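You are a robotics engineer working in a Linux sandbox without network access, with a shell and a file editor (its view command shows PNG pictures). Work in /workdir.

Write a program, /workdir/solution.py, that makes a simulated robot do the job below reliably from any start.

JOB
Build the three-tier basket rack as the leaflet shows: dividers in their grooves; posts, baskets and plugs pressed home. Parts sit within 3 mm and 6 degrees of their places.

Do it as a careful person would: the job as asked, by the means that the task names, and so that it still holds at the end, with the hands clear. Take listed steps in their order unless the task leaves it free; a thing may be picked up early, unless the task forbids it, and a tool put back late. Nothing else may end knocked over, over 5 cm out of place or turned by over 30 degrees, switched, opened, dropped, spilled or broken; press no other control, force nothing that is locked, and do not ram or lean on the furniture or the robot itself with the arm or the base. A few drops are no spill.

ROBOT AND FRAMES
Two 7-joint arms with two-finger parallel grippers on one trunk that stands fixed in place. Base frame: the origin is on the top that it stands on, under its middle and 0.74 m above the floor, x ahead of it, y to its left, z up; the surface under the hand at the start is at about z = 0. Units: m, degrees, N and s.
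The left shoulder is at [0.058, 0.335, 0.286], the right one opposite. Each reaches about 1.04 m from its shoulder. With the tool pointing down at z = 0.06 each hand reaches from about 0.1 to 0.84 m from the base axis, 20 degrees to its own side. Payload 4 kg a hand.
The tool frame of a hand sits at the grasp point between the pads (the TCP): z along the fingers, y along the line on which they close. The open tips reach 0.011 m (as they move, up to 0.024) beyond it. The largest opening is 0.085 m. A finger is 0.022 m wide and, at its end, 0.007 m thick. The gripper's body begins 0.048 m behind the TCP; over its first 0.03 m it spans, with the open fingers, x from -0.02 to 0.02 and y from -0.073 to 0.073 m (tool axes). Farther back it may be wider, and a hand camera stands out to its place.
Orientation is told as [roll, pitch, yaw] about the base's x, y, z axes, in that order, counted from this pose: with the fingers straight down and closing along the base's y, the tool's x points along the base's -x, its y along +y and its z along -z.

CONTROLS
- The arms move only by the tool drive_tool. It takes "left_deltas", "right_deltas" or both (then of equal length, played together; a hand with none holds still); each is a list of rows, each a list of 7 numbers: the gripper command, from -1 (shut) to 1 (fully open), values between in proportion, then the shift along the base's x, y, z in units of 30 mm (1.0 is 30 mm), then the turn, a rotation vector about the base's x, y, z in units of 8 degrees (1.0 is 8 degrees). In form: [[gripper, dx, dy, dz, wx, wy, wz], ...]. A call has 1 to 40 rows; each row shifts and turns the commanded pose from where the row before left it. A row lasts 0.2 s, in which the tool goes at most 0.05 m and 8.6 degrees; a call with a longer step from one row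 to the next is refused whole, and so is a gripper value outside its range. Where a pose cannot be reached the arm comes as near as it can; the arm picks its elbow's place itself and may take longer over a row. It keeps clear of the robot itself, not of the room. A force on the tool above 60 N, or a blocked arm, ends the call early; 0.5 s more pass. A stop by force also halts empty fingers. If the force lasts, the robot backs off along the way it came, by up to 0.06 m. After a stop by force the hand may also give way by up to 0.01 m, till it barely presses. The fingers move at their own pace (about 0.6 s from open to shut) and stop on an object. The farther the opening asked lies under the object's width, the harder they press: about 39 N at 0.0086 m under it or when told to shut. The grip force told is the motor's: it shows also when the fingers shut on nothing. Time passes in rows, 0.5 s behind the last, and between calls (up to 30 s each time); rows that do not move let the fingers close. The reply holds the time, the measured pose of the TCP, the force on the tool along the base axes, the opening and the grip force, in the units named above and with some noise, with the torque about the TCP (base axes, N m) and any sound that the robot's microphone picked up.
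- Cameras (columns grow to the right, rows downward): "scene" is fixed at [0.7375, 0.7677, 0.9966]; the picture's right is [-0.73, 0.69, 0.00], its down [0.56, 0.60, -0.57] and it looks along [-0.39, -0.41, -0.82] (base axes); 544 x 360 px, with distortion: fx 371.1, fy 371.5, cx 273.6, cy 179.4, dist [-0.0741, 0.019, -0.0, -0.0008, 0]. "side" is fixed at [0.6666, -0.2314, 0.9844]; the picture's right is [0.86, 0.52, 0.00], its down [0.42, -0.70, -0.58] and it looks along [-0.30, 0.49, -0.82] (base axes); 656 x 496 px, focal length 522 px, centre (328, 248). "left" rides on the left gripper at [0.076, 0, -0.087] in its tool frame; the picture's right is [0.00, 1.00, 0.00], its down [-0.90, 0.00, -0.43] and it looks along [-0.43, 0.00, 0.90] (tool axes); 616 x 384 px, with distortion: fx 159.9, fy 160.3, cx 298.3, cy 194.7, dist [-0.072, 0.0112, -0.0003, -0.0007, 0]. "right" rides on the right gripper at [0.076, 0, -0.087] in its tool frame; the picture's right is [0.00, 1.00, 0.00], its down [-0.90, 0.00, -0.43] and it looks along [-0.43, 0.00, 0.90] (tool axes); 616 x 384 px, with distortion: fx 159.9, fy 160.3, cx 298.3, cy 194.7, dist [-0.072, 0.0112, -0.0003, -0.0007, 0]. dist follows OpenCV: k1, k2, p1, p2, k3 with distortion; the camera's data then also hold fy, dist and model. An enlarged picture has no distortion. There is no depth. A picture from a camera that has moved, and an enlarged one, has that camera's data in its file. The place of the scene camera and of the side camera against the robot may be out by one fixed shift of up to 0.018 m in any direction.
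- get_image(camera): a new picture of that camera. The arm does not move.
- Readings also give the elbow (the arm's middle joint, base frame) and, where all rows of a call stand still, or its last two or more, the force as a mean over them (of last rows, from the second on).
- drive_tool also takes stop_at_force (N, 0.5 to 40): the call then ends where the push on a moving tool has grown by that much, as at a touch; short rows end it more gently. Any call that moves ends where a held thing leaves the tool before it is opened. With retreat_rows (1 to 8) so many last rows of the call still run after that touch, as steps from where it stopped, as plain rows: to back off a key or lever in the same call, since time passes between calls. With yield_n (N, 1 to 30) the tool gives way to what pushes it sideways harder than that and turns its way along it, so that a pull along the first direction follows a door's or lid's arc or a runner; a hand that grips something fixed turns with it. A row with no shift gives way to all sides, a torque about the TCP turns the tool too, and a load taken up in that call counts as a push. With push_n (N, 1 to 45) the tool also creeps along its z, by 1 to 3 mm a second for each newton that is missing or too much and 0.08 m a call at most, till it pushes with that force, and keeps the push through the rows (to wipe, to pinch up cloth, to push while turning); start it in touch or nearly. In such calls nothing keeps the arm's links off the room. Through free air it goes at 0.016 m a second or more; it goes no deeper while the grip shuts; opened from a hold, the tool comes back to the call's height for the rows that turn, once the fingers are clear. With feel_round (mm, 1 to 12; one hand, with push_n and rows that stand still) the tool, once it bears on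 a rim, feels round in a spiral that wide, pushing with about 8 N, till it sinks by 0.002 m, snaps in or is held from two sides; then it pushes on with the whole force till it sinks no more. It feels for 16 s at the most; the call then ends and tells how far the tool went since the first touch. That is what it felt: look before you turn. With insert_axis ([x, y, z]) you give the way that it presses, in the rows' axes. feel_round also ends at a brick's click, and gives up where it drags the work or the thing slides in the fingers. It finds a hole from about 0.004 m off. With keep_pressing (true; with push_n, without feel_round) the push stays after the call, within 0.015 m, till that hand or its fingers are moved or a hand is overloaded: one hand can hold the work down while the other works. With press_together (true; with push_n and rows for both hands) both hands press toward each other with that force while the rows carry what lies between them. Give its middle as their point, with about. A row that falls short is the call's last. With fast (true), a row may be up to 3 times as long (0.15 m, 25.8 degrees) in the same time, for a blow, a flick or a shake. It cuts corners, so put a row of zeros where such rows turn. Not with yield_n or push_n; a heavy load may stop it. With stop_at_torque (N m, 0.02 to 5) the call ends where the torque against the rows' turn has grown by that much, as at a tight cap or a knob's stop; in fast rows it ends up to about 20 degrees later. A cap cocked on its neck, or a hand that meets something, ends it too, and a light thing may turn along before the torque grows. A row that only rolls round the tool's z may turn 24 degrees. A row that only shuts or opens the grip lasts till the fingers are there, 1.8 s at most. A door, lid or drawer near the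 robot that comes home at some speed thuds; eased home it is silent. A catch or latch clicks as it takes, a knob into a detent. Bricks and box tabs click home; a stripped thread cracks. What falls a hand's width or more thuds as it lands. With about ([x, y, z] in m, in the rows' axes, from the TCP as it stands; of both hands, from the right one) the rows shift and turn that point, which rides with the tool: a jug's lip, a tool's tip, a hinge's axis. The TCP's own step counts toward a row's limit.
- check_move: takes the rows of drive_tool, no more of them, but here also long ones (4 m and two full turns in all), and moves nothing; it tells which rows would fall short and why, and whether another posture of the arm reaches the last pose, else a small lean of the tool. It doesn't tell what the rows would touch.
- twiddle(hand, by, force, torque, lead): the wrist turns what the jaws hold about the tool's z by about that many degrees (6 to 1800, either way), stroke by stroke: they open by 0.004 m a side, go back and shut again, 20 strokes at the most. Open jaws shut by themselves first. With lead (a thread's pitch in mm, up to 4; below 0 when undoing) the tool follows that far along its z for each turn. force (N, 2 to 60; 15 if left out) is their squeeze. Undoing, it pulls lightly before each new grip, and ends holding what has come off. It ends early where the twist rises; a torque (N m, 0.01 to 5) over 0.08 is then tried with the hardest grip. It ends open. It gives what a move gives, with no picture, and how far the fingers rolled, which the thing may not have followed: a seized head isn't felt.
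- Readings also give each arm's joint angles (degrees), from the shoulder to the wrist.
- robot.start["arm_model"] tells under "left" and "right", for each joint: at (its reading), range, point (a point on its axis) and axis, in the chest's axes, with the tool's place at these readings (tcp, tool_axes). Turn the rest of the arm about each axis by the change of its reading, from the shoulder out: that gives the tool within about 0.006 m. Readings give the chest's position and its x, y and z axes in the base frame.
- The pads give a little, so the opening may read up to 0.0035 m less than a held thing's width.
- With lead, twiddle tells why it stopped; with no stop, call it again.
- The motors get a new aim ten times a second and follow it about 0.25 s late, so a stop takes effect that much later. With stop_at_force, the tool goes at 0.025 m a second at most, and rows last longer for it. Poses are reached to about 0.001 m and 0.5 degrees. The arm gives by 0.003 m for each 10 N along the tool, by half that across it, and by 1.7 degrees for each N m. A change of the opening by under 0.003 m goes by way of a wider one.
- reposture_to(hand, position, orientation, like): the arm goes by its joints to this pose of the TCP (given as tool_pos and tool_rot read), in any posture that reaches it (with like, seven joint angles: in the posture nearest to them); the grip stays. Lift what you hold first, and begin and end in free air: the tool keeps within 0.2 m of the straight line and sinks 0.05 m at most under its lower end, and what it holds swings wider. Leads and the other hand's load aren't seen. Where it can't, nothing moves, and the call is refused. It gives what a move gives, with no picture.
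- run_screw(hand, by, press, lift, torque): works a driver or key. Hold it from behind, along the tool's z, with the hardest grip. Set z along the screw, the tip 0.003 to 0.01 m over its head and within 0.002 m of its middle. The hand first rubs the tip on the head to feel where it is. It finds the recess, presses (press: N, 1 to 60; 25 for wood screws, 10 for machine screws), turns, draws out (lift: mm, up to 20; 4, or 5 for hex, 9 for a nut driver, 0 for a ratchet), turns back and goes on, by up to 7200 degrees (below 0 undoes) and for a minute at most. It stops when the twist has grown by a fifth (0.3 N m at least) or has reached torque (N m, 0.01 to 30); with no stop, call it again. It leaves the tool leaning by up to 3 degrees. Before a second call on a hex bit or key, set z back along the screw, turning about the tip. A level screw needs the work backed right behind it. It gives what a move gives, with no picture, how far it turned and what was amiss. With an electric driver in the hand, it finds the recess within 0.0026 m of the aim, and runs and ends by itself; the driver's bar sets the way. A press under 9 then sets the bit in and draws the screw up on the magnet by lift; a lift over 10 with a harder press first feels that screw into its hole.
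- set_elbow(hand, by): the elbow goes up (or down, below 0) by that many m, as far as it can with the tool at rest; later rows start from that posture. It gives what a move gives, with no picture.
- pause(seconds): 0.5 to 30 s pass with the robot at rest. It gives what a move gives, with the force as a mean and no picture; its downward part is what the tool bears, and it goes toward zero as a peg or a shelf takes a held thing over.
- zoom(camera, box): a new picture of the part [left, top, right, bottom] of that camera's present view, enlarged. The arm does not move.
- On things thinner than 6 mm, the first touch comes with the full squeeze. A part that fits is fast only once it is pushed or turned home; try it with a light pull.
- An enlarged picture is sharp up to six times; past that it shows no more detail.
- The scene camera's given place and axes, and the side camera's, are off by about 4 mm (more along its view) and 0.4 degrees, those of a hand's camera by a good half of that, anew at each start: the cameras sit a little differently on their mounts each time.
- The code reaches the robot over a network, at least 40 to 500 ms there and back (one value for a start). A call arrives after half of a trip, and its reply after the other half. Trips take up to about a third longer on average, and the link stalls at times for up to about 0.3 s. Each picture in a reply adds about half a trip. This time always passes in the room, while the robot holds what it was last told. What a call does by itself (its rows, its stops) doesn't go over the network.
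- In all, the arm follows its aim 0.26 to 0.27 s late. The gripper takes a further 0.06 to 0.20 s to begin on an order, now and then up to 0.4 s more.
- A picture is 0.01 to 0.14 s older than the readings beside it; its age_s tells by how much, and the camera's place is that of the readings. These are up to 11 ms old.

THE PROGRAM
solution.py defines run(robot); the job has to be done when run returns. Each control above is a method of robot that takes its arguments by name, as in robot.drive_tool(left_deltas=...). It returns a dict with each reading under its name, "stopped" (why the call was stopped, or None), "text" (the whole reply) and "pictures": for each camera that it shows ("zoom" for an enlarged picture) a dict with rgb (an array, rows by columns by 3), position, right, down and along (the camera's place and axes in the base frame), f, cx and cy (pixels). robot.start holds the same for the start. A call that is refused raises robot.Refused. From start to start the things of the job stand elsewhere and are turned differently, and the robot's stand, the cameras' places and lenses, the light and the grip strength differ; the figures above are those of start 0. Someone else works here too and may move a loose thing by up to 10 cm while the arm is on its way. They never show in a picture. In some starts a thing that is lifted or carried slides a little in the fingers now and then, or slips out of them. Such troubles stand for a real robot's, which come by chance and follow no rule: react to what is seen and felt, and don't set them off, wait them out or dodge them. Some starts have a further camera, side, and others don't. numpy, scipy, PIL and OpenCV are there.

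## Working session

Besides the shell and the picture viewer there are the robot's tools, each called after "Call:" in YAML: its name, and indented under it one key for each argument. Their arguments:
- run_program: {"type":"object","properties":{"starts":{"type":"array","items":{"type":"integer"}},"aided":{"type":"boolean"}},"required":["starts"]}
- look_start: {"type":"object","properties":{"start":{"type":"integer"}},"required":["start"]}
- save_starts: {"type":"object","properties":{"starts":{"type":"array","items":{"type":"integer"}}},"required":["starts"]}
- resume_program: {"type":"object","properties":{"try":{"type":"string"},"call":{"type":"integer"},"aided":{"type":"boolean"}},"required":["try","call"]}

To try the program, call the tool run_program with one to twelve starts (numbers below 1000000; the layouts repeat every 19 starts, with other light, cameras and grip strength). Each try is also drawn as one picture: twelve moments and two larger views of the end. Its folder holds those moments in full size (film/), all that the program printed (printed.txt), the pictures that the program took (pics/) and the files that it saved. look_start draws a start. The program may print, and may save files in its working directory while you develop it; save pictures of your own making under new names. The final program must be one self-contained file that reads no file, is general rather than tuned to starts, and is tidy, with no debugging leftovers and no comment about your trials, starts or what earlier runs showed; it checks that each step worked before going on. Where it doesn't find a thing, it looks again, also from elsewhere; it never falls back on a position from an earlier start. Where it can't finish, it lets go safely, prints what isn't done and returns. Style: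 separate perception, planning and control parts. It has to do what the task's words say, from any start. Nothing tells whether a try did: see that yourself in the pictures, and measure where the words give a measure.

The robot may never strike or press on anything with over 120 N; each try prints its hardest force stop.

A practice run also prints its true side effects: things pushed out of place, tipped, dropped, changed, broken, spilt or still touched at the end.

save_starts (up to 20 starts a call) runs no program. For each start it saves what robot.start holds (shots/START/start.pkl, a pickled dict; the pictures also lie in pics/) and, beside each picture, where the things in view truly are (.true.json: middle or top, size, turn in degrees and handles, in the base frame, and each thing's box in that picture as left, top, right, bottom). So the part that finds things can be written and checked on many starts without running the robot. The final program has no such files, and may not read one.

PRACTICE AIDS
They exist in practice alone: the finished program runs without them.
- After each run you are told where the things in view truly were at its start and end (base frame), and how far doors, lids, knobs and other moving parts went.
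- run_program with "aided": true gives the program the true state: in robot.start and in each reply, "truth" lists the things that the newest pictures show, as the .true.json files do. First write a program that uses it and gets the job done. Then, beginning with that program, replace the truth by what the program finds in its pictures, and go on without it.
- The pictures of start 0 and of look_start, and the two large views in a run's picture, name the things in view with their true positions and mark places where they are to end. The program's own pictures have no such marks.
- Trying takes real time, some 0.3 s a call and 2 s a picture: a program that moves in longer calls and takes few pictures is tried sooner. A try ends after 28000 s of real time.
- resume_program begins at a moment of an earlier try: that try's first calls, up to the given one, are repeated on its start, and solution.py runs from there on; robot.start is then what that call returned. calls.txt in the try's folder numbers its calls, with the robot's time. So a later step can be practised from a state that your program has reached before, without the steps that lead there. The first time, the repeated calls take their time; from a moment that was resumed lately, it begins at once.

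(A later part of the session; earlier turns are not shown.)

```bash
cd /workdir && cat src/40_control.py src/50_scout.py
```

```text
# ======================================================================================
# Control: the arms' moves, with what they felt and heard
# ======================================================================================

class Link:
    """Calls the robot, keeps its latest readings and counts the snaps that it heard."""

    def __init__(self, robot):
        self.robot, self.readings = robot, dict(robot.start)
        self.snaps, self.checks = 0, []

    def call(self, control, **arguments):
        try:
            reply = getattr(self.robot, control)(**arguments)
        except self.robot.Refused as refusal:
            raise Trouble(f"{control} was refused: {refusal}") from refusal
        self.readings.update(reply)
        self.snaps += sum(line.count("snap") for line in reply["text"].splitlines() if "heard" in line)
        for check in self.checks:
            check()
        return reply


class Arm:
    """One arm with its gripper."""

    SHIFT_UNIT, TURN_UNIT = 0.030, 8.0
    OPENINGS, COMMANDS = (0, 0.013, 0.021, 0.030, 0.042, 0.064, 0.085), (-1, -0.7, -0.5, -0.3, 0, 0.5, 1)

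    def __init__(self, link, hand, workshop):
        self.link, self.hand = link, hand
        self.linkage = Linkage(link.readings, hand)
        self.planner = Planner(self.linkage, workshop)
        self.command = 1.0
        self.load = None
        link.checks.append(self._check_load)

    def _reading(self, name):
        return np.array(self.link.readings[f"{self.hand}_{name}"], float)

    @property
    def pose(self):
        roll, pitch, yaw = self._reading("tool_rot")
        return tool_pose(self._reading("tool_pos"), yaw, pitch, roll)

    @property
    def posture(self):
        return np.radians(self._reading("joint angles"))

    @property
    def opening(self):
        return float(self._reading("grip_width"))

    @property
    def force(self):
        return self._reading("contact_force")

    @property
    def load_pose(self):
        return self.pose @ self.load.pose

    def _check_load(self):
        """Keeps a held part's pose up to date, and notices when it is gone."""
        if self.load:
            part, before = self.load.part, self.load.part.pose[:3, 3]
            part.pose = self.load_pose
            if self.opening < 0.4 * self.load.hold.width:
                self.load = None
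                raise Lost(part, "slipped from the fingers", (before + 2 * part.pose[:3, 3]) / 3)

    def correct_load(self, pose):
        self.load.pose, self.load.part.pose = inverse(self.pose) @ pose, pose

    def hide_in(self, view):
        for screen in hand_screens(self.opening):
            view.hide(transform(self.pose, screen))

    def _drive(self, steps, **options):
        rows = [[self.command, *map(float, step[:3] / self.SHIFT_UNIT), *map(float, step[3:] / self.TURN_UNIT)]
                for step in np.asarray(steps, float)]
        return self.link.call("drive_tool", **{f"{self.hand}_deltas": rows}, **options)

    def set_opening(self, opening):
        command = float(np.interp(opening, self.OPENINGS, self.COMMANDS))
        if command != self.command:
            self.command = command
            self._drive(np.zeros((1, 6)))

    def _reposture(self, pose, posture):
        angles = Rotation.from_matrix(pose[:3, :3] @ FINGERS_DOWN).as_euler("xyz", degrees=True)
        reply = self.link.call("reposture_to", hand=self.hand, position=pose[:3, 3].tolist(),
                               orientation=angles.tolist(), like=np.degrees(posture).tolist())
        if reply["stopped"]:
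            self.hold_still()
            raise Trouble(f"the {self.hand} arm was stopped: {reply['stopped']}")

    def _posture_for(self, pose):
        (posture,), (slack,) = self.linkage.solve(pose, near=self.posture)
        if slack <= 0:
            raise Trouble(f"a pose is out of the {self.hand} arm's reach")
        return posture

    def move_to(self, pose, within=0.001):
        """Goes to a pose close by, and again if it ends farther off than wished."""
        for _ in range(3):
            self._reposture(pose, self._posture_for(pose))
            if np.linalg.norm((self.pose - pose)[:2, 3]) < within:
                break

    def travel(self, pose, posture=None):
        """Goes to the pose by a clear route."""
        here, posture = self.posture, self._posture_for(pose) if posture is None else posture
        route = self.planner.route(here, posture, self.opening, self.load)
        if route is None:
            raise Trouble(f"the {self.hand} arm has no clear route")
        stops = []
        for station in route:
            pieces = 1 + int(np.degrees(np.abs(station - here)[:6].max()) / 55)
            stops += [here + (station - here) * (i + 1) / pieces for i in range(pieces)]
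            here = station
        for stop in stops[:-1]:
            self._reposture(self.linkage.forward(stop)[0][0], stop)
        self._reposture(pose, posture)

    def glide(self, shift, step=0.010, **options):
        """Moves the tool in a straight line; tells whether it was stopped."""
        rows = int(np.clip(np.ceil(np.linalg.norm(shift) / step), 1, 40))
        return bool(self._drive(np.tile(np.r_[shift, 0, 0, 0] / rows, (rows, 1)), **options)["stopped"])

    def probe(self, shift, force):
        """Moves slowly in a straight line until the push has grown by the force; tells whether it did."""
        return self.glide(shift, 0.004, stop_at_force=force)

    def push_down(self, force):
        self._drive(np.zeros((6, 6)), push_n=force, insert_axis=[0.0, 0.0, -1.0])

    def hold_still(self):
        """Lets a moment pass, in which fingers that have lost their part shut."""
        self._drive(np.zeros((3, 6)))


class Camera:
    """A hand's camera. It takes enlarged pictures, which have no distortion."""

    def __init__(self, link, arm):
        self.link, self.arm = link, arm
        picture = link.readings["pictures"][arm.hand]
        self.mount = np.zeros(6)
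        self.whole = View(picture, self.mount)
        self.distortion = picture.get("dist", (0, 0))[:2]
        self.lens = inverse(arm.pose) @ self.whole.told

    def view(self, points, least=1.6):
        """A picture, enlarged at least so many times, of the part of the view that holds the points."""
        local = transform(inverse(nudged(self.arm.pose @ self.lens, self.mount)), points)
        rays = np.clip(local[:, :2] / np.maximum(local[:, 2:], 0.01), -1.4, 1.4)
        square = (rays ** 2).sum(1, keepdims=True)
        pixels = rays * (1 + self.distortion[0] * square + self.distortion[1] * square ** 2) * self.whole.focal + self.whole.centre
        size = self.whole.size * np.clip((np.ptp(pixels, axis=0) / self.whole.size).max(), 1 / 6, 1 / least)
        corner = np.clip((pixels.min(0) + pixels.max(0) - size) / 2, 0, self.whole.size - size)
        reply = self.link.call("zoom", camera=self.arm.hand, box=[int(side) for side in (*corner, *(corner + size))])
        view = View(reply["pictures"]["zoom"], self.mount)
        self.arm.hide_in(view)
        return view


class Station:
    """Both arms. One works at a time, while the other waits out of its way."""

    PARKED = {"left": tool_pose((0.37, 0.68, 0.36), -140), "right": tool_pose((0.33, -0.33, 0.38), -140)}

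    def __init__(self, robot, workshop):
        self.link = Link(robot)
        self.arms = {hand: Arm(self.link, hand, workshop) for hand in HANDS}
        self.cameras = {hand: Camera(self.link, self.arms[hand]) for hand in HANDS}
        self.parked = {hand: self.arms[hand].linkage.solve(self.PARKED[hand])[0][0] for hand in HANDS}
        for hand in HANDS:
            self.other(hand).planner.other_parked = self.arms[hand].planner.body(self.parked[hand], 0.085)

    def other(self, hand):
        return self.arms[HANDS[1 - HANDS.index(hand)]]

    def mind(self, hand):
        """Gives the arm, with its planner told where the other one is."""
        other = self.other(hand)
        self.arms[hand].planner.other_arm = other.planner.body(other.posture, other.opening)
        return self.arms[hand]

    def is_parked(self, hand):
        return bool(gap_between(self.arms[hand].pose, self.PARKED[hand]) < 0.02)

    def park(self, hand):
        if not self.is_parked(hand):
            self.mind(hand).travel(self.PARKED[hand], self.parked[hand])

    def use(self, hand):
        self.park(self.other(hand).hand)
        return self.mind(hand)

    def look(self, hand, points, distance, slant=15, bearing=None, wrist=None, least=1.6):
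        """Moves the hand's camera to face the points, and takes their picture; None where it can't."""
        arm, camera = self.mind(hand), self.cameras[hand]
        plan = plan_look(arm.planner, arm.posture, camera.lens, np.mean(points, 0), distance, slant, bearing,
                         arm.opening, arm.load, wrist)
        if plan is None or arm.planner.route(arm.posture, plan[1], arm.opening, arm.load) is None:
            return None
        arm.travel(*plan)
        return camera.view(points, least)


# ======================================================================================
# Looking: where the cameras go, and what is made of their pictures
# ======================================================================================

def area_corners(area, height=BOARD):
    return lattice(area[::2], area[1::2], (height,))


def area_around(place, reach):
    return np.r_[place[:2] - reach, place[:2] + reach]


def area_of(points):
    return np.r_[points[:, :2].min(0), points[:, :2].max(0)]


class Scout:
    """Points the cameras, and keeps the workshop up to date with what they see."""

    AREA = (0.08, -0.29, 0.54, 0.79)
    GROUND_TOPS = (BOARD + BASKET_HEIGHT, TABLE + BASKET_HEIGHT)

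    def __init__(self, station, workshop):
        self.station, self.workshop = station, workshop

    def _look(self, points, distance, slant, bearing=None, least=2.0, first=None):
        """A picture of the points by the first hand's camera or the handier one, or else by the other; None where neither can."""
        leftness = np.mean(points, 0)[1] - 0.22 + 0.12 * (self.station.is_parked("right") - self.station.is_parked("left"))
        for hand in HANDS[::1 if (first == "left" if first else leftness > 0) else -1]:
            self.station.use(hand)
            view = self.station.look(hand, points, distance, slant, bearing, least=least)
            if view:
                return view
        return None

    def _sweep(self, bearing):
        """Pictures of the work area strip by strip, each with the area that it shows."""
        x0, y0, x1, y1 = self.AREA
        for low, high in itertools.pairwise(np.linspace(y0, y1, 5)):
            view = self._look(area_corners((x0, low, x1, high)), 0.42, 25, bearing)
            if view:
                yield view, (x0, max(y0, low - 0.14), x1, min(y1, high + 0.14))

    # --- The kit as it is laid out ---

    def survey(self):
        """Finds the kit. Until it is known, the arms keep above its tallest part."""
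        workshop = self.workshop
        workshop.ground.pose = pose_of((BOARD + POST_LENGTH) * UP)
        fits = {"post": [], "divider": [], "plug": []}
        for bearings in ((35, -35), (0,), (75, -75)):
            shots = [shot for bearing in bearings for shot in self._sweep(bearing)]
            for colour in ("blue", "pink", "yellow"):
                if not workshop.basket(colour):
                    self._note_basket(colour, [view for view, _ in shots])
            for kind in filter(workshop.missing, fits):
                stances = standing(kind, BOARD) + (standing(kind, TABLE) if kind == "plug" else [])
                fits[kind] += [fit for view, area in shots for fit in search(view, kind, stances, area, workshop.bulky)]
                self._note(kind, fits[kind])
            if not any(map(workshop.missing, ("basket", "post", "divider"))):
                break
        workshop.ground.pose = pose_of(BOARD * UP)
        if not workshop.basket("blue"):
            raise Hopeless("the blue basket is not to be seen")

    def _note_basket(self, colour, views):
        pose = find_basket(views, colour, (BLUE_TOP,) if colour == "blue" else self.GROUND_TOPS)
        if pose is not None:
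            self.workshop.add(Part("basket", self._calibrate(pose) if colour == "blue" else pose, colour, colour == "blue"))

    def _note(self, kind, fits):
        """Adds the parts that several pictures show at one place, as far as such parts are still missing."""
        for pose in agreed_on(kind, fits):
            if self.workshop.missing(kind) and self.workshop.is_free(middle_of(kind, pose)):
                self.workshop.add(Part(kind, pose))

    def _calibrate(self, pose):
        """Corrects the cameras' mounts by the blue basket, which stands at about the pose; gives its exact pose."""
        sightings = []
        for hand in HANDS:
            self.station.use(hand)
            for wrist, distance, slant in ((-100, 0.20, 10), (-30, 0.27, 45), (35, 0.32, 8), (100, 0.22, 30)):
                view = self.station.look(hand, transform(pose, BASKET_HULL), distance, slant, wrist=wrist)
                sightings.append(view and sight_basket(view, "blue", pose, FREE))
        sightings = [sighting for sighting in sightings if sighting and gap_between(sighting.pose, pose) < 0.012]
        if len(sightings) < 4:
            raise Hopeless("the blue basket is not seen well enough to set the cameras by it")
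        return calibrate(sightings, [self.station.cameras[hand].mount for hand in HANDS], BLUE_TOP)

    # --- A part that was moved or has fallen ---

    def _shots(self, place):
        """Pictures from all sides of a place, if one is given, and then of the whole work area. Each comes with
        the area that it shows and with the basket that it looks into, if any."""
        def into(baskets, bearing):
            for basket in baskets:
                rim = transform(basket.pose, SOCKETS)
                yield self._look(rim, 0.27, 15, bearing, 1.6), area_of(rim), basket

        baskets = self.workshop.open_baskets
        for bearing in (40, -50, 130, -140) if place is not None else ():
            area = area_around(place, 0.16)
            yield self._look(area_corners(area), 0.34, 20, bearing), area, None
            yield from into([basket for basket in baskets if np.hypot(*(basket.pose[:2, 3] - place[:2])) < 0.22], bearing)
        for bearing in (35, -35, 90, -90):
            yield from ((view, area, None) for view, area in self._sweep(bearing))
            yield from into(baskets, bearing)

    def _candidates(self, kind, view, area, basket):
        """The poses at which a picture seems to show a part that is not yet known, the likeliest first."""
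        if basket:
            floor = basket.pose[2, 3] + FLOOR_LEVEL
            stances = standing(kind, floor) + lying(kind, floor + 0.15 * HEIGHT[kind])
            known = [part for part in self.workshop.bulky if part.kind not in ("basket", "leg")]
        else:
            stances, known = standing(kind, BOARD) + standing(kind, TABLE) + lying(kind, BOARD), self.workshop.bulky
        least = {"plug": 0.48, "post": 0.40, "divider": 0.34}[kind]
        return [fit.pose for fit in search(view, kind, stances, area, known)[:2] if fit.support > least]

    def _examine(self, kind, pose, view):
        """The exact pose of a part that a picture seems to show, from close pictures of it; None if it is not there."""
        facing = bearing_of(pose[:3, 0 if kind == "divider" else 2]) + 90
        looks = [self._look(corners_of(kind, pose, 0.025), 0.21, 28, facing + turn, 1.6) for turn in (0, 90, 180)]
        views = [view, *filter(None, looks)]
        fit = pin_down(views, kind, pose)
        return settled(kind, fit.pose) if len(views) > 1 and fit.support > 0.4 and looks_right_in(views, kind, fit.pose) else None

    def _poses_seen(self, kind, colour, place, seats):
        """The exact poses at which a missing part is seen, as the search goes on: above its seats first."""
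        for seat in seats:
            if kind != "basket" and place is not None and np.hypot(*(seat[:2, 3] - place[:2])) < 0.03:
                yield self.inspect(kind, colour, seat)
        tried = []
        for view, area, basket in self._shots(place):
            if view and kind == "basket":
                yield find_basket([view], colour, (*self.GROUND_TOPS, *(seat[2, 3] for seat in seats)))
            elif view:
                for pose in self._candidates(kind, view, area, basket):
                    if sum(np.linalg.norm(middle_of(kind, pose) - other) < 0.025 for other in tried) < 2:
                        tried.append(middle_of(kind, pose))
                        yield self._examine(kind, pose, view)

    def find(self, kind, colour, place, seats):
        """Looks for a missing part, first round the place where it last was; gives it, or None."""
        for pose in self._poses_seen(kind, colour, place, seats):
            if pose is not None and self.workshop.is_free(middle_of(kind, pose)):
                self.workshop.parts.append(Part(kind, pose, colour, examined=True))
                return self.workshop.parts[-1]
        return None

    # --- Measuring and checking ---

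    def confirm(self, hand, part):
        """Whether the hand's camera sees a loose part stand about where it was; if so, its pose is brought up to date."""
        camera, kind = self.station.cameras[hand], part.kind
        if lean_of(part.pose) > 2:
            return False
        if kind == "basket":
            view = camera.view(corners_of(kind, part.pose, 0.012), 1.3)
            sighting = sight_basket(view, part.colour, part.pose, FREE, 40)
            if not (sighting and rim_agrees(view, part.colour, sighting.pose)):
                return False
            pose = at_rest(sighting.pose, self.GROUND_TOPS)
        else:
            view = camera.view(corners_of(kind, part.pose, 0.02))
            fits = [fit for stances in (standing, upside_down) for fit in search(
                view, kind, stances(kind, BOARD) + stances(kind, TABLE), area_around(part.pose[:3, 3], 0.015), tries=8)]
            if not fits or best_of(fits).support < 0.42 or lean_of(best_of(fits).pose) > 35:
                return False
            pose = best_of(fits).pose
        part.pose = turned_like(kind, pose, part.pose)
        return True

    def measure_basket(self, basket, view):
        """Brings the place of a basket of the rack up to date, if the picture shows its floor."""
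        sighting = sight_basket(view, basket.colour, basket.pose)
        if sighting and gap_between(sighting.pose, basket.pose) < 0.008:
            basket.pose = sighting.pose

    def measure_posts(self, basket, places, hand, bearing):
        """The poses of the posts that should stand at these places on a basket; None for one that is not there."""
        corners = np.vstack([corners_of("post", basket.pose @ place, 0.008) for place in places])
        view = self._look(corners, 0.32, 0, bearing, 1.4, hand)
        if view:
            self.measure_basket(basket, view)
        poses = []
        for seat in basket.pose @ np.array(places):
            fit = view and Matcher([view], "post", seat, (0.001, 0.001, 0.0003, 0.012, 0.012, 0), seat @ pose_of(-POST_LENGTH * UP)).best()
            poses.append(fit.pose if fit and fit.support > 0.4 else self.inspect("post", "", seat))
        return poses

    def _side_view(self, arm, points):
        """A picture of what an arm holds, taken by the other hand's camera from the side of a finger; or None."""
        other = self.station.other(arm.hand)
        side = arm.pose[:3, 1] * np.sign(arm.pose[:3, 1] @ (other.linkage.shoulder - arm.pose[:3, 3]))
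        view = self.station.look(other.hand, points, 0.30, 55, bearing_of(side))
        self.station.mind(arm.hand)
        if view:
            arm.hide_in(view)
        return view

    def measure_load(self, arm):
        """Finds how a held part sits in the fingers. Where that is in doubt, the other hand's camera looks as well."""
        load, camera = arm.load, self.station.cameras[arm.hand]
        kind, guess = load.part.kind, arm.load_pose
        if kind == "basket":
            sighting = sight_basket(camera.view(transform(guess, HOLES)), load.part.colour, guess, FREE)
            if sighting:
                arm.correct_load(sighting.pose)
            return
        corners = corners_of(kind, guess, 0.012)
        views = [(kind == "post" or load.hold.passing) and camera.view(corners), load.doubts and self._side_view(arm, corners)]
        views = list(filter(None, views))
        if views:
            fit = Matcher(views, kind, guess, (0.003, 0.0005, 0.003, 0.004, 0.06, 0.004), arm.pose @ pose_of(0.012 * UP)).best()
            if fit.support > 0.4 and (load.doubts or max(misplacement(kind, fit.pose, guess)) > 0.0025):
                arm.correct_load(fit.pose)

    def inspect(self, kind, colour, seat):
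        """The pose of a part that should be in its seat, as pictures show it; None if it is not about there."""
        if kind == "basket":
            for bearing in (None, 90, -90):
                view = self._look(transform(seat, SOCKETS), 0.22, 10, bearing, 1.6)
                sighting = view and sight_basket(view, colour, seat, FREE, 40)
                if sighting:
                    return sighting.pose
            return None
        view = self._look(corners_of(kind, seat, 0.02), 0.22, 30, yaw_of(seat) + 90 if kind == "divider" else None)
        if view is None:
            return None
        fit = Matcher([view], kind, seat, (0.002, 0.002, 0.002, 0.04, 0.04, 0.03 * (kind == "divider"))).best()
        if fit.support > 0.3 and is_home(kind, fit.pose, seat) and looks_right_in([view], kind, fit.pose):
            return fit.pose
        return self._examine(kind, seat, view)
```

```bash
cd /workdir && sed -n 1,300p src/30_planning.py
```

```text
# ======================================================================================
# Planning: the arms' kinematics, clearances and routes
# ======================================================================================

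class Linkage:
    """One arm's kinematics, for many postures at a time. Joint angles are in rad."""

    def __init__(self, start, hand):
        model = start["arm_model"][hand]
        chest = pose_of(start["chest position"], np.array(start["chest axes"]).T)
        self.zero = np.radians(model["at"])
        self.limits = np.radians(model["range"])
        self.points = transform(chest, model["point"])
        self.axes = unit(np.array(model["axis"]) @ chest[:3, :3].T)
        self.tool = chest @ pose_of(model["tcp"], Rotation.from_matrix(np.array(model["tool_axes"]).T).as_matrix())
        self.shoulder = self.points[1]

    def forward(self, q):
        """The tool's poses, and a point and the axis of each joint."""
        q = np.atleast_2d(q)
        turn, shift = np.tile(np.eye(3), (len(q), 1, 1)), np.zeros((len(q), 3))
        points, axes = np.empty((len(q), 7, 3)), np.empty((len(q), 7, 3))
        for i in range(7):
            points[:, i], axes[:, i] = turn @ self.points[i] + shift, turn @ self.axes[i]
            cross = np.cross(np.eye(3), self.axes[i])
            angle = (q[:, i] - self.zero[i])[:, None, None]
            turn = turn @ (np.eye(3) + np.sin(angle) * cross + (1 - np.cos(angle)) * (cross @ cross))
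            shift = points[:, i] - turn @ self.points[i]
        poses = np.tile(np.eye(4), (len(q), 1, 1))
        poses[:, :3, :3], poses[:, :3, 3] = turn @ self.tool[:3, :3], turn @ self.tool[:3, 3] + shift
        return poses, points, axes

    def _first_guess(self, goals):
        q = np.tile(np.sign(self.zero[3]) * np.radians([0, 15, 0, 95, 0, 70, 0]), (len(goals), 1))
        _, points, _ = self.forward(q[:1])
        ahead = points[0, 5] - self.shoulder
        wrists = goals[:, :3, 3] - 0.31 * goals[:, :3, 2] - self.shoulder
        swing = np.arctan2(wrists[:, 1], wrists[:, 0]) - np.arctan2(ahead[1], ahead[0])
        q[:, 0] = _wrapped(swing * np.sign(self.axes[0, 2]))
        poses, _, axes = self.forward(q)
        have, want = poses[:, :3, 1], goals[:, :3, 1]
        q[:, 6] = np.arctan2((np.cross(have, want) * axes[:, 6]).sum(1), (have * want).sum(1))
        return q

    def solve(self, goals, near=None):
        """Elbow-up postures for the poses, and how far (rad) each stays inside the joints' limits."""
        goals = np.reshape(goals, (-1, 4, 4))
        q = self._first_guess(goals) if near is None else np.broadcast_to(near, (len(goals), 7)).copy()
        free, open_ = [0, 1, 3, 4, 5, 6], np.arange(len(goals))
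        for _ in range(40):
            poses, points, axes = self.forward(q[open_])
            twist = Rotation.from_matrix(goals[open_, :3, :3] @ poses[:, :3, :3].transpose(0, 2, 1)).as_rotvec()
            error = np.hstack([goals[open_, :3, 3] - poses[:, :3, 3], 0.3 * twist])
            jacobian = np.concatenate([np.cross(axes, poses[:, None, :3, 3] - points), 0.3 * axes], 2)[:, free]
            normal = jacobian @ jacobian.transpose(0, 2, 1) + 1e-5 * np.eye(6)
            step = np.linalg.solve(normal, jacobian @ error[..., None])[..., 0]
            step *= np.minimum(1, 0.35 / np.maximum(np.abs(step).max(1, keepdims=True), 1e-9))
            q[np.ix_(open_, free)] += step
            open_ = open_[np.linalg.norm(error, axis=1) > 1e-4]
            if not len(open_):
                break
        if near is None:
            q = _wrapped(q)
        slack = np.minimum(q - self.limits[:, 0], self.limits[:, 1] - q)
        slack[:, 3] = np.minimum(slack[:, 3], np.abs(q[:, 3]) - np.radians(15))
        slack[:, 5] = np.minimum(slack[:, 5], np.sign(self.zero[3]) * q[:, 5] - np.radians(5))
        slack = slack.min(1)
        slack[open_] = -1.0
        return q, slack


def _wrapped(angles):
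    return (angles + np.pi) % (2 * np.pi) - np.pi


CAMERA_PLACE = (0.076, 0, -0.087)


def tip_length(opening):
    """How far the finger tips reach beyond the TCP."""
    return float(np.interp(opening, (0, 0.02, 0.042, 0.064, 0.085), (0.024, 0.024, 0.022, 0.018, 0.011)))


def finger_balls(opening):
    half, tip = opening / 2, tip_length(opening)
    side = [(0.0065, half + 0.0045, tip - 0.004, 0.0045), (0.005, half + 0.007, tip - 0.014, 0.007),
            (0.005, half + 0.007, tip - 0.026, 0.007), (0.005, half + 0.010, tip - 0.036, 0.009)]
    return np.array([(i * x, j * y, z, r) for x, y, z, r in side for i in (-1, 1) for j in (-1, 1)])


def finger_corners(opening):
    """The corners of each finger."""
    half, tip = opening / 2, tip_length(opening)
    profile = [(half, tip), (half + 0.007, tip), (half + 0.014, tip - 0.008), (half, tip - 0.038), (half + 0.020, tip - 0.038)]
    return [np.array([(x, side * y, z) for x in (-0.011, 0.011) for y, z in profile]) for side in (-1, 1)]


def hand_screens(opening):
    """The corners of what a hand hides in pictures: its fingers, and the links behind them."""
    links = lattice((-0.02, 0.02), np.array([-1, 1]) * (opening / 2 + 0.031), (tip_length(opening) - 0.040, -0.06))
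    return [finger + 0.0015 * UP for finger in finger_corners(opening)] + [links]


def palm_balls(opening):
    half, tip, knuckle = opening / 2, tip_length(opening), 0.048 + 0.15 * opening
    side = [(0.006, half + 0.017, tip - 0.049, 0.014), (0.006, (half + 0.017 + knuckle) / 2, tip - 0.070, 0.014),
            (0.006, knuckle, tip - 0.092, 0.015)]
    links = [(i * x, j * y, z, r) for x, y, z, r in side for i in (-1, 1) for j in (-1, 1)]
    body = [(0, -0.016, -0.070, 0.023), (0, 0.016, -0.070, 0.023), (0, 0, -0.098, 0.038), (0, 0, -0.125, 0.042),
            (-0.043, 0, -0.102, 0.024), (0.080, 0, -0.100, 0.027), (0.050, 0, -0.110, 0.020),
            (0.058, -0.028, -0.155, 0.024), (0.058, 0, -0.155, 0.024), (0.058, 0.028, -0.155, 0.024)]
    wrist = [(0, 0, z, 0.046) for z in (-0.16, -0.20, -0.24, -0.28)]
    return np.array(links + body + wrist)


def arm_balls(points):
    """Balls along the upper arm and the forearm, from the joints' points of many postures."""
    shoulder, elbow, wrist = points[:, 1, None], points[:, 3, None], points[:, 5, None]
    upper = shoulder + np.linspace(0.07, 1, 14)[:, None] * (elbow - shoulder)
    fore = elbow + np.linspace(0.12, 1, 8)[:, None] * (wrist - elbow)
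    return np.concatenate([upper, fore], 1), np.r_[[0.050] * 13, 0.062, [0.048] * 7, 0.056]


class Obstacles:
    """Rounded boxes, each a pose with half sizes and a rounding."""

    def __init__(self, boxes):
        self.turns = np.array([pose[:3, :3] for pose, _, _ in boxes])
        self.middles = np.array([pose[:3, 3] for pose, _, _ in boxes])
        self.halves = np.array([half for _, half, _ in boxes], float)
        self.roundings = np.array([rounding for _, _, rounding in boxes], float)

    def clearance(self, centres, radii, most=0.06):
        """The least gap of each set of balls; centres has the shape (sets, balls, 3)."""
        gaps = np.full(len(centres), most)
        reach = np.abs(self.turns) @ self.halves[..., None]
        reach = reach[..., 0] + (self.roundings + radii.max() + most)[:, None]
        close = ((centres.min(1) < (self.middles + reach)[:, None]) & (centres.max(1) > (self.middles - reach)[:, None])).all(2)
        for i in np.flatnonzero(close.any(1)):
            out = np.abs((centres[close[i]] - self.middles[i]) @ self.turns[i]) - self.halves[i]
            distance = np.linalg.norm(np.maximum(out, 0), axis=2) + np.minimum(out.max(2), 0)
            gaps[close[i]] = np.minimum(gaps[close[i]], (distance - radii).min(1) - self.roundings[i])
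        return gaps


def boxes_of(part):
    return [(part.pose @ pose_of(middle), half, rounding) for middle, half, rounding in SOLIDS[part.kind]]


@dataclass
class Hold:
    """A way to hold a part: the tool's pose in the part's frame, the opening to come with and the one to expect.
    With some the finger tips first feel for the surface; some serve only to pass the part to the other hand."""
    pose: np.ndarray
    opening: float
    width: float
    cost: float
    feels: bool = False
    passing: bool = False


@dataclass
class Load:
    """A held part, its pose in the tool frame, its hold, and how often there was cause to doubt that pose."""
    part: Part
    pose: np.ndarray
    hold: Hold
    doubts: int = 0


class Workshop:
    """What is known to stand in the room, and the places where parts stood before they were taken."""

    def __init__(self):
        self.ground = Part("ground", pose_of(BOARD * UP), fitted=True)
        self.parts = [self.ground]
        self.fixtures = list(ROOM)
        self.vacant = []

    def add(self, part):
        """Adds a part that stands as it was laid out, with what it stands on."""
        self.parts.append(part)
        if part.colour == "blue":
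            self.parts += [Part("leg", part.pose @ pose_of(socket), fitted=True) for socket in SOCKETS]
            self.fixtures += [(shifted(pose, part.pose[:3, 3]), half, rounding) for pose, half, rounding in ROUND_KIT]
        elif part.kind in ("post", "divider"):
            self.parts.append(Part(f"{part.kind} holder", part.pose, fitted=True))

    def missing(self, kind):
        return COUNT[kind] - sum(part.kind == kind for part in self.parts)

    def loose(self, kind, colour=""):
        return [part for part in self.parts if (part.kind, part.colour) == (kind, colour) and not part.fitted]

    def in_turn(self, kind, colour):
        """The loose parts in the order in which to take them: one that was just found, then those by a loose basket."""
        baskets = [part.pose[:3, 3] for part in self.parts if part.kind == "basket" and not part.fitted] or [self.middle]
        return sorted(self.loose(kind, colour), key=lambda part: (
            not (part.examined or part.fallen), np.linalg.norm(baskets - part.pose[:3, 3], axis=1).min()))

    def stands(self, kind):
        """The vacant places where such a part can stand."""
        return [place for place in self.vacant if place.kind == kind and lean_of(place.pose) < 2]

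    def basket(self, colour):
        return next((part for part in self.parts if part.colour == colour), None)

    @property
    def open_baskets(self):
        """The baskets that can be looked into: the loose ones, and the uppermost of the rack."""
        baskets = [part for part in self.parts if part.kind == "basket"]
        uppermost = max((part for part in baskets if part.fitted), key=lambda part: part.pose[2, 3])
        return [part for part in baskets if part is uppermost or not part.fitted]

    @property
    def bulky(self):
        """The known parts that could be taken for others, or hide them."""
        return [part for part in self.parts if part.kind in (*COUNT, "leg")]

    @property
    def middle(self):
        return self.basket("blue").pose[:3, 3]

    def is_free(self, place):
        return not any(part.kind in ("post", "divider", "plug", "leg") for part in self.near(place, 0.001))

    def near(self, place, distance):
        """The parts that come within the distance of a place."""
        ball = np.reshape(place, (1, 1, 3))
        return [part for part in self.parts if Obstacles(boxes_of(part)).clearance(ball, np.zeros(1), 0.1)[0] < distance]


@dataclass
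class Trip:
    """The terms of a route: the hand's opening and load, the gap to keep, and how far ahead the tool may swing."""
    opening: float
    load: Load
    margin: float
    farthest: float = np.inf


@dataclass
class Planner:
    """Finds postures and routes for one arm that keep clear of the room and of the other arm.
    shunned holds the tool poses with which a step has failed."""
    linkage: Linkage
    workshop: Workshop
    other_arm: list = ()
    other_parked: list = ()
    shunned: list = field(default_factory=list)

    def alone(self):
        """The planner as it will be once the other arm is parked."""
        return replace(self, other_arm=self.other_parked)

    def body(self, q, opening):
        """The arm and its hand as obstacles for the other arm."""
        poses, points, _ = self.linkage.forward(q)
        centres, radii = arm_balls(points)
        hand = np.vstack([finger_balls(opening), palm_balls(opening)])
        balls = zip([*centres[0], *transform(poses[0], hand[:, :3])], [*radii + 0.015, *hand[:, 3]])
        return [(pose_of(centre), (0, 0, 0), radius) for centre, radius in balls] + [self._column()]

    def _column(self):
        x, y, z = self.linkage.shoulder
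        return pose_of((x, y, z / 2)), (0, 0, z / 2), 0.056

    def _obstacles(self, without, extra=()):
        boxes = [box for part in self.workshop.parts if part not in without for box in boxes_of(part)]
        return Obstacles([*boxes, *self.workshop.fixtures, *self.other_arm, *extra])

    def clearance(self, q, opening, load=None, touching=(), fingers=True):
        """The least gap for each posture. The fingers and the load may come near the parts in touching."""
        poses, points, _ = self.linkage.forward(q)
        held = [load.part] if load else []

        def gaps(balls, without):
            centres = balls[:, :3] @ poses[:, :3, :3].transpose(0, 2, 1) + poses[:, None, :3, 3]
            upper, radii = arm_balls(points)
            to_arm = np.linalg.norm(centres[:, :, None] - upper[:, None, :10:2], axis=3) - radii[0]
            return np.minimum(self._obstacles(without, [self._column()]).clearance(centres, balls[:, 3]),
                              (to_arm.min(2) - balls[:, 3]).min(1))

        least = np.minimum(self._obstacles(held).clearance(*arm_balls(points)) + 0.004, gaps(palm_balls(opening), held))
        if fingers:
            least = np.minimum(least, gaps(finger_balls(opening), held + list(touching)))
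        if load:
            balls = BALLS[load.part.kind].copy()
            balls[:, :3] = transform(load.pose, balls[:, :3])
            least = np.minimum(least, gaps(balls, held + list(touching)))
        return least

    def has_sight(self, poses, target):
        """For each tool pose, whether no part stands between the hand's camera and the target."""
        eyes = (poses @ np.r_[CAMERA_PLACE, 1])[:, None, :3]
        beside = [self.workshop.ground] + self.workshop.near(target, 0.012)
        rays = eyes + np.linspace(0, 0.92, 40)[:, None] * (target - eyes)
        return self._obstacles(beside).clearance(rays, np.full(40, 0.008), 0.01) > 0

    def _stations(self, q, sideways):
```

```bash
cd /workdir && sed -n 300,590p src/30_planning.py
```

```text
    def _stations(self, q, sideways):
        """Postures above, beyond and beside the tool's place at q."""
        pose = self.linkage.forward(q)[0][0]
        outward = unit((pose[:3, 3] - self.linkage.shoulder) * (1, 1, 0))
        shifts = [0 * outward, 0.08 * outward, 0.18 * outward, (0.12, 0, 0)] + [by * np.cross(UP, outward) for by in sideways]
        goals = [shifted(pose, rise * UP + shift) for rise in (0, 0.05, 0.11, 0.19, 0.29, 0.40) for shift in shifts
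                 if (rise or np.any(shift)) and pose[2, 3] + rise < 0.62]
        postures, slack = self.linkage.solve(np.array(goals), near=q)
        return postures[slack > 0.02]

    def _leg_is_clear(self, a, b, ends, trip):
        share = np.linspace(0, 1, 2 + int(np.degrees(np.abs(b - a)[:6].sum() + np.abs(b - a)[6] / 3) / 2.0))
        postures = a + share[:, None] * (b - a)
        places = self.linkage.forward(postures)[0][:, :3, 3]
        from_a, from_b = (np.linalg.norm(places - places[i], axis=1) for i in (0, -1))
        needed = np.minimum(trip.margin, np.minimum(ends[0] + 0.1 * from_a, ends[1] + 0.1 * from_b) - 0.002)
        return places[:, 0].max() < trip.farthest and all(
            (self.clearance(postures[some], trip.opening, trip.load) >= needed[some]).all() for some in (slice(None, None, 5), slice(None)))

    def route(self, start, goal, opening, load=None):
        """Postures to pass from start to goal, the goal included, or None. If it can, a load stays over the work."""
        ends = np.array([start, goal])
        trips = [Trip(opening, load, 0.022), Trip(opening, load, 0.012)]
        if load:
            trips.insert(0, Trip(opening, load, 0.022, max(*self.linkage.forward(ends)[0][:, 0, 3] + 0.02, self.workshop.middle[0] + 0.15)))
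        if self._leg_is_clear(start, goal, self.clearance(ends, opening, load), trips[0]):
            return [goal]
        for trip, sideways in itertools.product(trips, ((), (-0.2, -0.08, 0.08, 0.2))):
            route = self._search(np.vstack([ends] + [self._stations(q, sideways) for q in ends]), trip)
            if route:
                return route
        return None

    def _search(self, nodes, trip):
        """The cheapest clear way through the postures, from the first to the second. A load is kept low."""
        gaps, places = self.clearance(nodes, trip.opening, trip.load), self.linkage.forward(nodes)[0][:, :3, 3]
        usable = {1, *np.flatnonzero((gaps > trip.margin) & (places[:, 0] < trip.farthest))}
        steps = np.abs(nodes[:, None] - nodes[None])
        cost = steps.max(2) + 0.15 * steps.sum(2) + 0.3 + (1.5 * places[:, 2] if trip.load else 0)
        queue, settled = [(0.0, 0.0, (0,))], set()
        while queue:
            _, so_far, path = heapq.heappop(queue)
            at = path[-1]
            if at in settled or (at and not self._leg_is_clear(nodes[path[-2]], nodes[at], gaps[[path[-2], at]], trip)):
                continue
            if at == 1:
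                return [nodes[i] for i in path[1:]]
            settled.add(at)
            for i in usable - settled:
                heapq.heappush(queue, (so_far + cost[at, i] + (cost[i, 1] if i != 1 else 0), so_far + cost[at, i], path + (i,)))
        return None

    def shun_cost(self, goals):
        """A cost for tool poses close to those with which a step has failed."""
        costs = np.zeros(len(goals))
        for pose in self.shunned:
            alike = (np.einsum("nij,ij->n", goals[:, :3, :3], pose[:3, :3]) - 1) / 2 > np.cos(np.radians(40))
            costs += 3.0 * (alike & (np.linalg.norm(goals[:, :3, 3] - pose[:3, 3], axis=1) < 0.025))
        return costs

    def rate_approaches(self, goals, retreats, opening, load=None, touching=(), final_opening=None):
        """For tool poses that are reached in a straight line from goal + retreat: the postures at the
        line's start and a margin (m), below 0 where the line is out of reach or not clear."""
        goals = np.asarray(goals)
        retreats = np.broadcast_to(retreats, (len(goals), 3))
        postures, slack = self.linkage.solve(shifted(goals, retreats))
        margin = np.full(len(goals), 0.03)
        q = postures.copy()
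        for share in (1.0, 0.0, 0.33, 0.66):
            alive = np.flatnonzero((slack > np.radians(2.5)) & (margin > 0))
            if not len(alive):
                break
            q[alive], here = self.linkage.solve(shifted(goals[alive], share * retreats[alive]), near=postures[alive])
            slack[alive] = np.minimum(slack[alive], here)
            near = [self.workshop.ground, *touching] if share < 1 else ()
            margin[alive] = np.minimum(margin[alive], self.clearance(q[alive], opening, load, near))
            if final_opening is not None:
                margin[alive] = np.minimum(margin[alive], self.clearance(q[alive], final_opening, load, near))
        return postures, np.minimum(margin, (np.degrees(slack) - 2.5) * 0.002)


def by_corner(corner, pitch, width):
    """The tool pose with this pitch at which the fingers' lowest edge lies at the corner."""
    return tool_pose(corner, 0, pitch) @ pose_of((0.011 * np.sign(pitch), 0, -tip_length(width)))


def by_end(depth, pitch, width):
    """The tool pose with this pitch at which the fingers reach so far down from a short part's upper end."""
    return by_corner((0.006 * np.sign(pitch) * np.cos(np.radians(2 * pitch)), 0, -depth), pitch, width)


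PITCHES = (0, -10, 10, -18, 18, -25, 25, -32, 32, -40, 40)


def upright_holds(kind):
    if kind == "post":
        return [Hold(tool_pose((0, 0, -0.021), 0, pitch), 0.031, 0.017, abs(pitch + 6) / 25) for pitch in PITCHES]
    if kind == "divider":
        return [Hold(tool_pose((0, 0, -0.001), 0, pitch), 0.022, 0.0025, abs(pitch) / 25) for pitch in PITCHES]
    if kind == "plug":
        return [Hold(by_end(0.0108, pitch, 0.020), opening, 0.020, abs(pitch) / 12 + (0.040 - opening) / 0.006)
                for opening in (0.040, 0.030) for pitch in PITCHES]
    return [Hold(tool_pose((0, 0.0660, -0.010), yaw, pitch), 0.044, 0.0245, abs(pitch) / 12)
            for yaw in (0, 180) for pitch in PITCHES[:7]]


def fallen_holds(kind):
    """A lying part is held with the finger tips down at the surface, one that leans or stands on its head by an end
    or edge. A post can be taken aslant at its top, so that a turn stands it up; all other holds leave the part's top
    free for the other hand."""
    def aslant(radius, along, slant):
        corner = (radius - 0.0012, 0, along - radius * np.sin(np.radians(2 * slant)))
        return tool_pose(corner, 0, -slant) @ pose_of((0.011 * np.sign(90 - slant), 0, -tip_length(2 * radius)))

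    def across(side, roll, pitch):
        depth = 0.001 + 0.018 * abs(np.sin(np.radians(roll)))
        return pose_of((0.045, 0, -0.031), turned("x", 90 * side + roll)) @ by_end(depth, pitch, 0.036)

    def passing(pose, width, cost=0.0, feels=True):
        return Hold(pose, width + 0.014, width, 2.0 + cost, feels, True)

    holds = []
    if kind == "post":
        holds += [Hold(aslant(POST_RADIUS, along, slant), 0.031, 0.017, abs(slant - 40) / 25 - 40 * (along + 0.018), True)
                  for along in (-0.018, -0.036) for slant in (40, 28, 55)]
        holds += [passing(aslant(POST_RADIUS, along, slant), 0.017, abs(slant - 90) / 40)
                  for along in (-0.066, -0.078, -0.090) for slant in (90, 65, 115, 140)]
    elif kind == "plug":
        holds += [passing(aslant(PLUG_RADIUS, along, slant), 0.0132, abs(slant - 90) / 12)
                  for along, slant in ((-0.026, 90), (-0.0135, 72), (-0.0405, 103))]
        holds += [passing(pose_of(-PLUG_HEIGHT * UP, turned("y", 180)) @ by_end(0.009, pitch, 0.013), 0.0132, abs(pitch) / 12, False)
                  for pitch in PITCHES]
    elif kind == "divider":
        holds += [passing(across(side, roll, pitch), 0.036 * np.cos(np.radians(roll)), (abs(roll) + abs(pitch)) / 15)
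                  for side in (-1, 1) for roll, pitch in ((0, 0), (0, -22), (0, 22), (-10, 0), (10, 0), (-20, 0), (20, 0), (-30, 0), (30, 0))]
        holds += [passing(tool_pose((x, 0, -0.031), 0, pitch) @ pose_of(-tip_length(0) * UP), 0.0025, 0.5, False)
                  for x, pitch in [(0.042, pitch) for pitch in range(0, 211, 30)] + [(0.015, 150), (0.015, 180), (0.015, 210)]]
    return holds + [replace(hold, pose=hold.pose @ level_pose((0, 0, 0), 180)) for hold in holds]


HOVER = {"post": 0.072, "divider": 0.060, "plug": 0.050, "basket": 0.065}


def margin_cost(margins):
    return np.where(margins > 0.0015, 4.0 * np.maximum(1 - margins / 0.016, 0) ** 2 + 1.5 * (1 - margins / 0.03) ** 2, np.inf)


def rate_seats(planner, load, seats):
    """Every way to set a load into one of the seats: the part's poses, the postures above them and their costs."""
    kind = load.part.kind
    poses = np.concatenate([seat @ symmetries_of(kind) for seat in seats])
    receivers = [part for part in planner.workshop.parts if part.fitted]
    postures, margins = planner.alone().rate_approaches(
        poses @ inverse(load.pose), HOVER[kind] * UP, load.hold.width, load, receivers, load.hold.opening)
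    return poses, postures, margin_cost(margins)


def plan_seat(planner, posture, load, seats):
    """The cheapest way to one of the seats: which seat, the part's pose in it and the posture above it; or None."""
    poses, postures, costs = rate_seats(planner, load, seats)
    costs = costs + 0.4 * np.abs(postures - posture).max(1) + planner.shun_cost(poses @ inverse(load.pose))
    i = np.argmin(costs)
    return (i * len(seats) // len(poses), poses[i], postures[i]) if np.isfinite(costs[i]) else None


@dataclass
class Grasp:
    """How an arm takes a part: the turn that suits the part's frame to the hold, and whence the tool comes."""
    part: Part
    hold: Hold
    turn: np.ndarray
    retreat: np.ndarray
    posture: np.ndarray
    cost: float

    @property
    def pose(self):
        return self.part.pose @ self.turn @ self.hold.pose


def _ways_out(goals, part, offered):
    """Whence the tool comes to each of its poses at a part: from behind it, or from above, in the plane of the pads."""
    if offered:
        return -0.05 * goals[:, :3, 2]
    return HOVER[part.kind] * unit(UP - goals[:, :3, 1] * goals[:, 2, 1, None])


def _spares_surface(goals, part, hold):
    """At which of the tool's poses the fingers reach no lower than the part does."""
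    fingers = np.vstack(finger_corners(hold.opening) + finger_corners(hold.width))
    return (goals[:, 2, :3] @ fingers.T).min(1) + goals[:, 2, 3] > corners_of(part.kind, part.pose)[:, 2].min() - 0.001


def plan_grasp(planner, posture, part, seats, offered=False):
    """The cheapest grasp with which this arm can also set the part into one of the seats, or pass it on; or None.
    An offered part is one that the other hand holds out."""
    touching = [part] + [other for other in planner.workshop.parts if other.kind == f"{part.kind} holder" and not part.fallen]
    best = None
    for hold in upright_holds(part.kind) + (fallen_holds(part.kind) if lean_of(part.pose) > 12 and not offered else []):
        turns = symmetries_of(part.kind)
        turns = turns[offered | _spares_surface(part.pose @ turns @ hold.pose, part, hold)]
        if not len(turns) or (best and best.cost < hold.cost + 1.0):
            continue
        goals = part.pose @ turns @ hold.pose
        retreats = _ways_out(goals, part, offered)
        postures, margins = planner.rate_approaches(shifted(goals, 0.008 * hold.feels * UP), retreats, hold.opening, None, touching)
        costs = (hold.cost + margin_cost(margins) + 0.3 * np.abs(postures - posture).max(1) + planner.shun_cost(goals)
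                 + 2.0 * ~planner.has_sight(shifted(goals, retreats), part.pose[:3, 3]))
        if np.isfinite(costs).any() and not hold.passing:
            _, at_seats, seat_costs = rate_seats(planner, Load(part, inverse(hold.pose), hold), seats)
            costs += (seat_costs + 0.4 * np.abs(postures[:, None] - at_seats).max(2)).min(1)
        i = np.argmin(costs)
        if costs[i] < (best.cost if best else np.inf):
            best = Grasp(part, hold, turns[i], retreats[i], postures[i], costs[i])
    return best


MEETING_PLACES = ((0.40, 0.0, 0.30), (0.42, 0.12, 0.27), (0.40, -0.10, 0.30))


def plan_offer(giver, taker, giver_posture, taker_posture, load, seats):
    """A tool pose and posture in which one hand holds out its load so that the other can take it to a seat; or None."""
    kind = load.part.kind
    poses = np.array([pose_of(place, turn) for place in MEETING_PLACES for turn in Rotation.random(700, random_state=0).as_matrix()])
    gives = poses @ inverse(load.pose)
    postures, slack = giver.linkage.solve(gives)
    good = np.flatnonzero(slack > 0.15)
    good = good[giver.clearance(postures[good], load.hold.opening, load) > 0.025]
    takes = poses[good, None] @ symmetries_of(kind)[::1 if kind == "divider" else 6] @ upright_holds(kind)[0].pose
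    ease = taker.linkage.solve(takes)[1].reshape(takes.shape[:2]).max(1)
    facing = (gives[good] - takes[:, 0])[:, :3, 2] @ unit(taker.linkage.shoulder - giver.linkage.shoulder)
    merits = np.minimum(np.minimum(slack[good], ease), 0.5) + 0.2 * facing - taker.shun_cost(takes[:, 0])
    workshop = copy(taker.workshop)
    for i in good[np.argsort(-merits)[:12]]:
        offered = replace(load.part, pose=poses[i])
        workshop.parts = [offered if part is load.part else part for part in taker.workshop.parts]
        planner = replace(taker, workshop=workshop, other_arm=giver.body(postures[i], load.hold.opening))
        if plan_grasp(planner, taker_posture, offered, seats, True) and giver.route(giver_posture, postures[i], load.hold.width, load):
            return gives[i], postures[i]
    return None


def plan_press(planner, posture, place, retreat, touching):
    """The cheapest way to bring a shut finger's tip down on a place: cost, tool pose and posture above it; or None."""
    options = lattice(range(0, 360, 30), (0, -12, 12, -24, 24))
    goals = np.array([level_pose(place, yaw) @ by_corner((0, 0.0035, 0), pitch, 0) for yaw, pitch in options])
    postures, margins = planner.rate_approaches(goals, retreat, 0.0, None, touching)
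    costs = np.abs(options[:, 1]) / 24 + margin_cost(margins) + 0.5 * np.abs(postures - posture).max(1)
    i = np.argmin(costs)
    return (costs[i], goals[i], postures[i]) if np.isfinite(costs[i]) else None


def search_pattern(kind, seat, doubts):
    """Level offsets at which to feel for a seat: the aim itself and, the more it is in doubt, rings round it."""
    if kind == "divider":
        return [across * seat[:3, 1] for across in (0, 0.002, -0.002, 0.004, -0.004)[:1 + 2 * doubts]]
    rings = [(0, 0)] + [(1, angle) for angle in (0, 180, 60, 240, 120, 300)] + [(1.75, angle) for angle in range(30, 360, 60)]
    step = 0.0025 if kind == "basket" else 0.0032
    return [turned("z", angle) @ (radius * step, 0, 0) for radius, angle in rings[:1 + 6 * doubts]]


def plan_look(planner, posture, lens, target, distance, slant, bearing, opening, load=None, wrist=None):
    """A clear tool pose and posture from which the camera has the target ahead of the fingers, or None.

    The camera stands about so far from the target, slant degrees off the vertical, toward the bearing
    (degrees from +x; None leaves it free). wrist is the angle wished for the last joint."""
    options = []
    for yaw, extra, more, off in itertools.product(range(0, 360, 20), (0, 0.05, 0.11), (0, 14, 28), (0, 17)):
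        tool = tool_pose((0, 0, 0), yaw, 25 - off - slant - more)
        sight = tool[:3, :3] @ turned("y", off) @ lens[:3, 2]
        aside = 0 if bearing is None else abs((yaw - bearing) % 360 - 180)
        options.append((shifted(tool, target - (distance + extra) * sight - tool[:3, :3] @ lens[:3, 3]),
                        extra / 0.06 + more / 14 + aside / 20 + abs(25 - off - slant - more) / 60 + 1.5 * (off == 0)))
    poses, costs = map(np.array, zip(*[option for option in options if option[1] < 7]))
    postures, slack = planner.linkage.solve(poses)
    costs = costs + 0.5 * np.abs(postures - posture).max(1) + np.where(slack > 0.06, 0, np.inf)
    costs += 3.0 * ~planner.has_sight(poses, target)
    if wrist is not None:
        costs += np.abs(np.degrees(postures[:, 6]) - wrist) / 20
    for batch in np.array_split(np.argsort(costs), 12):
        good = batch[(planner.clearance(postures[batch], opening, load) > 0.028) & np.isfinite(costs[batch])]
        if len(good):
            return poses[good[0]], postures[good[0]]
    return None
```

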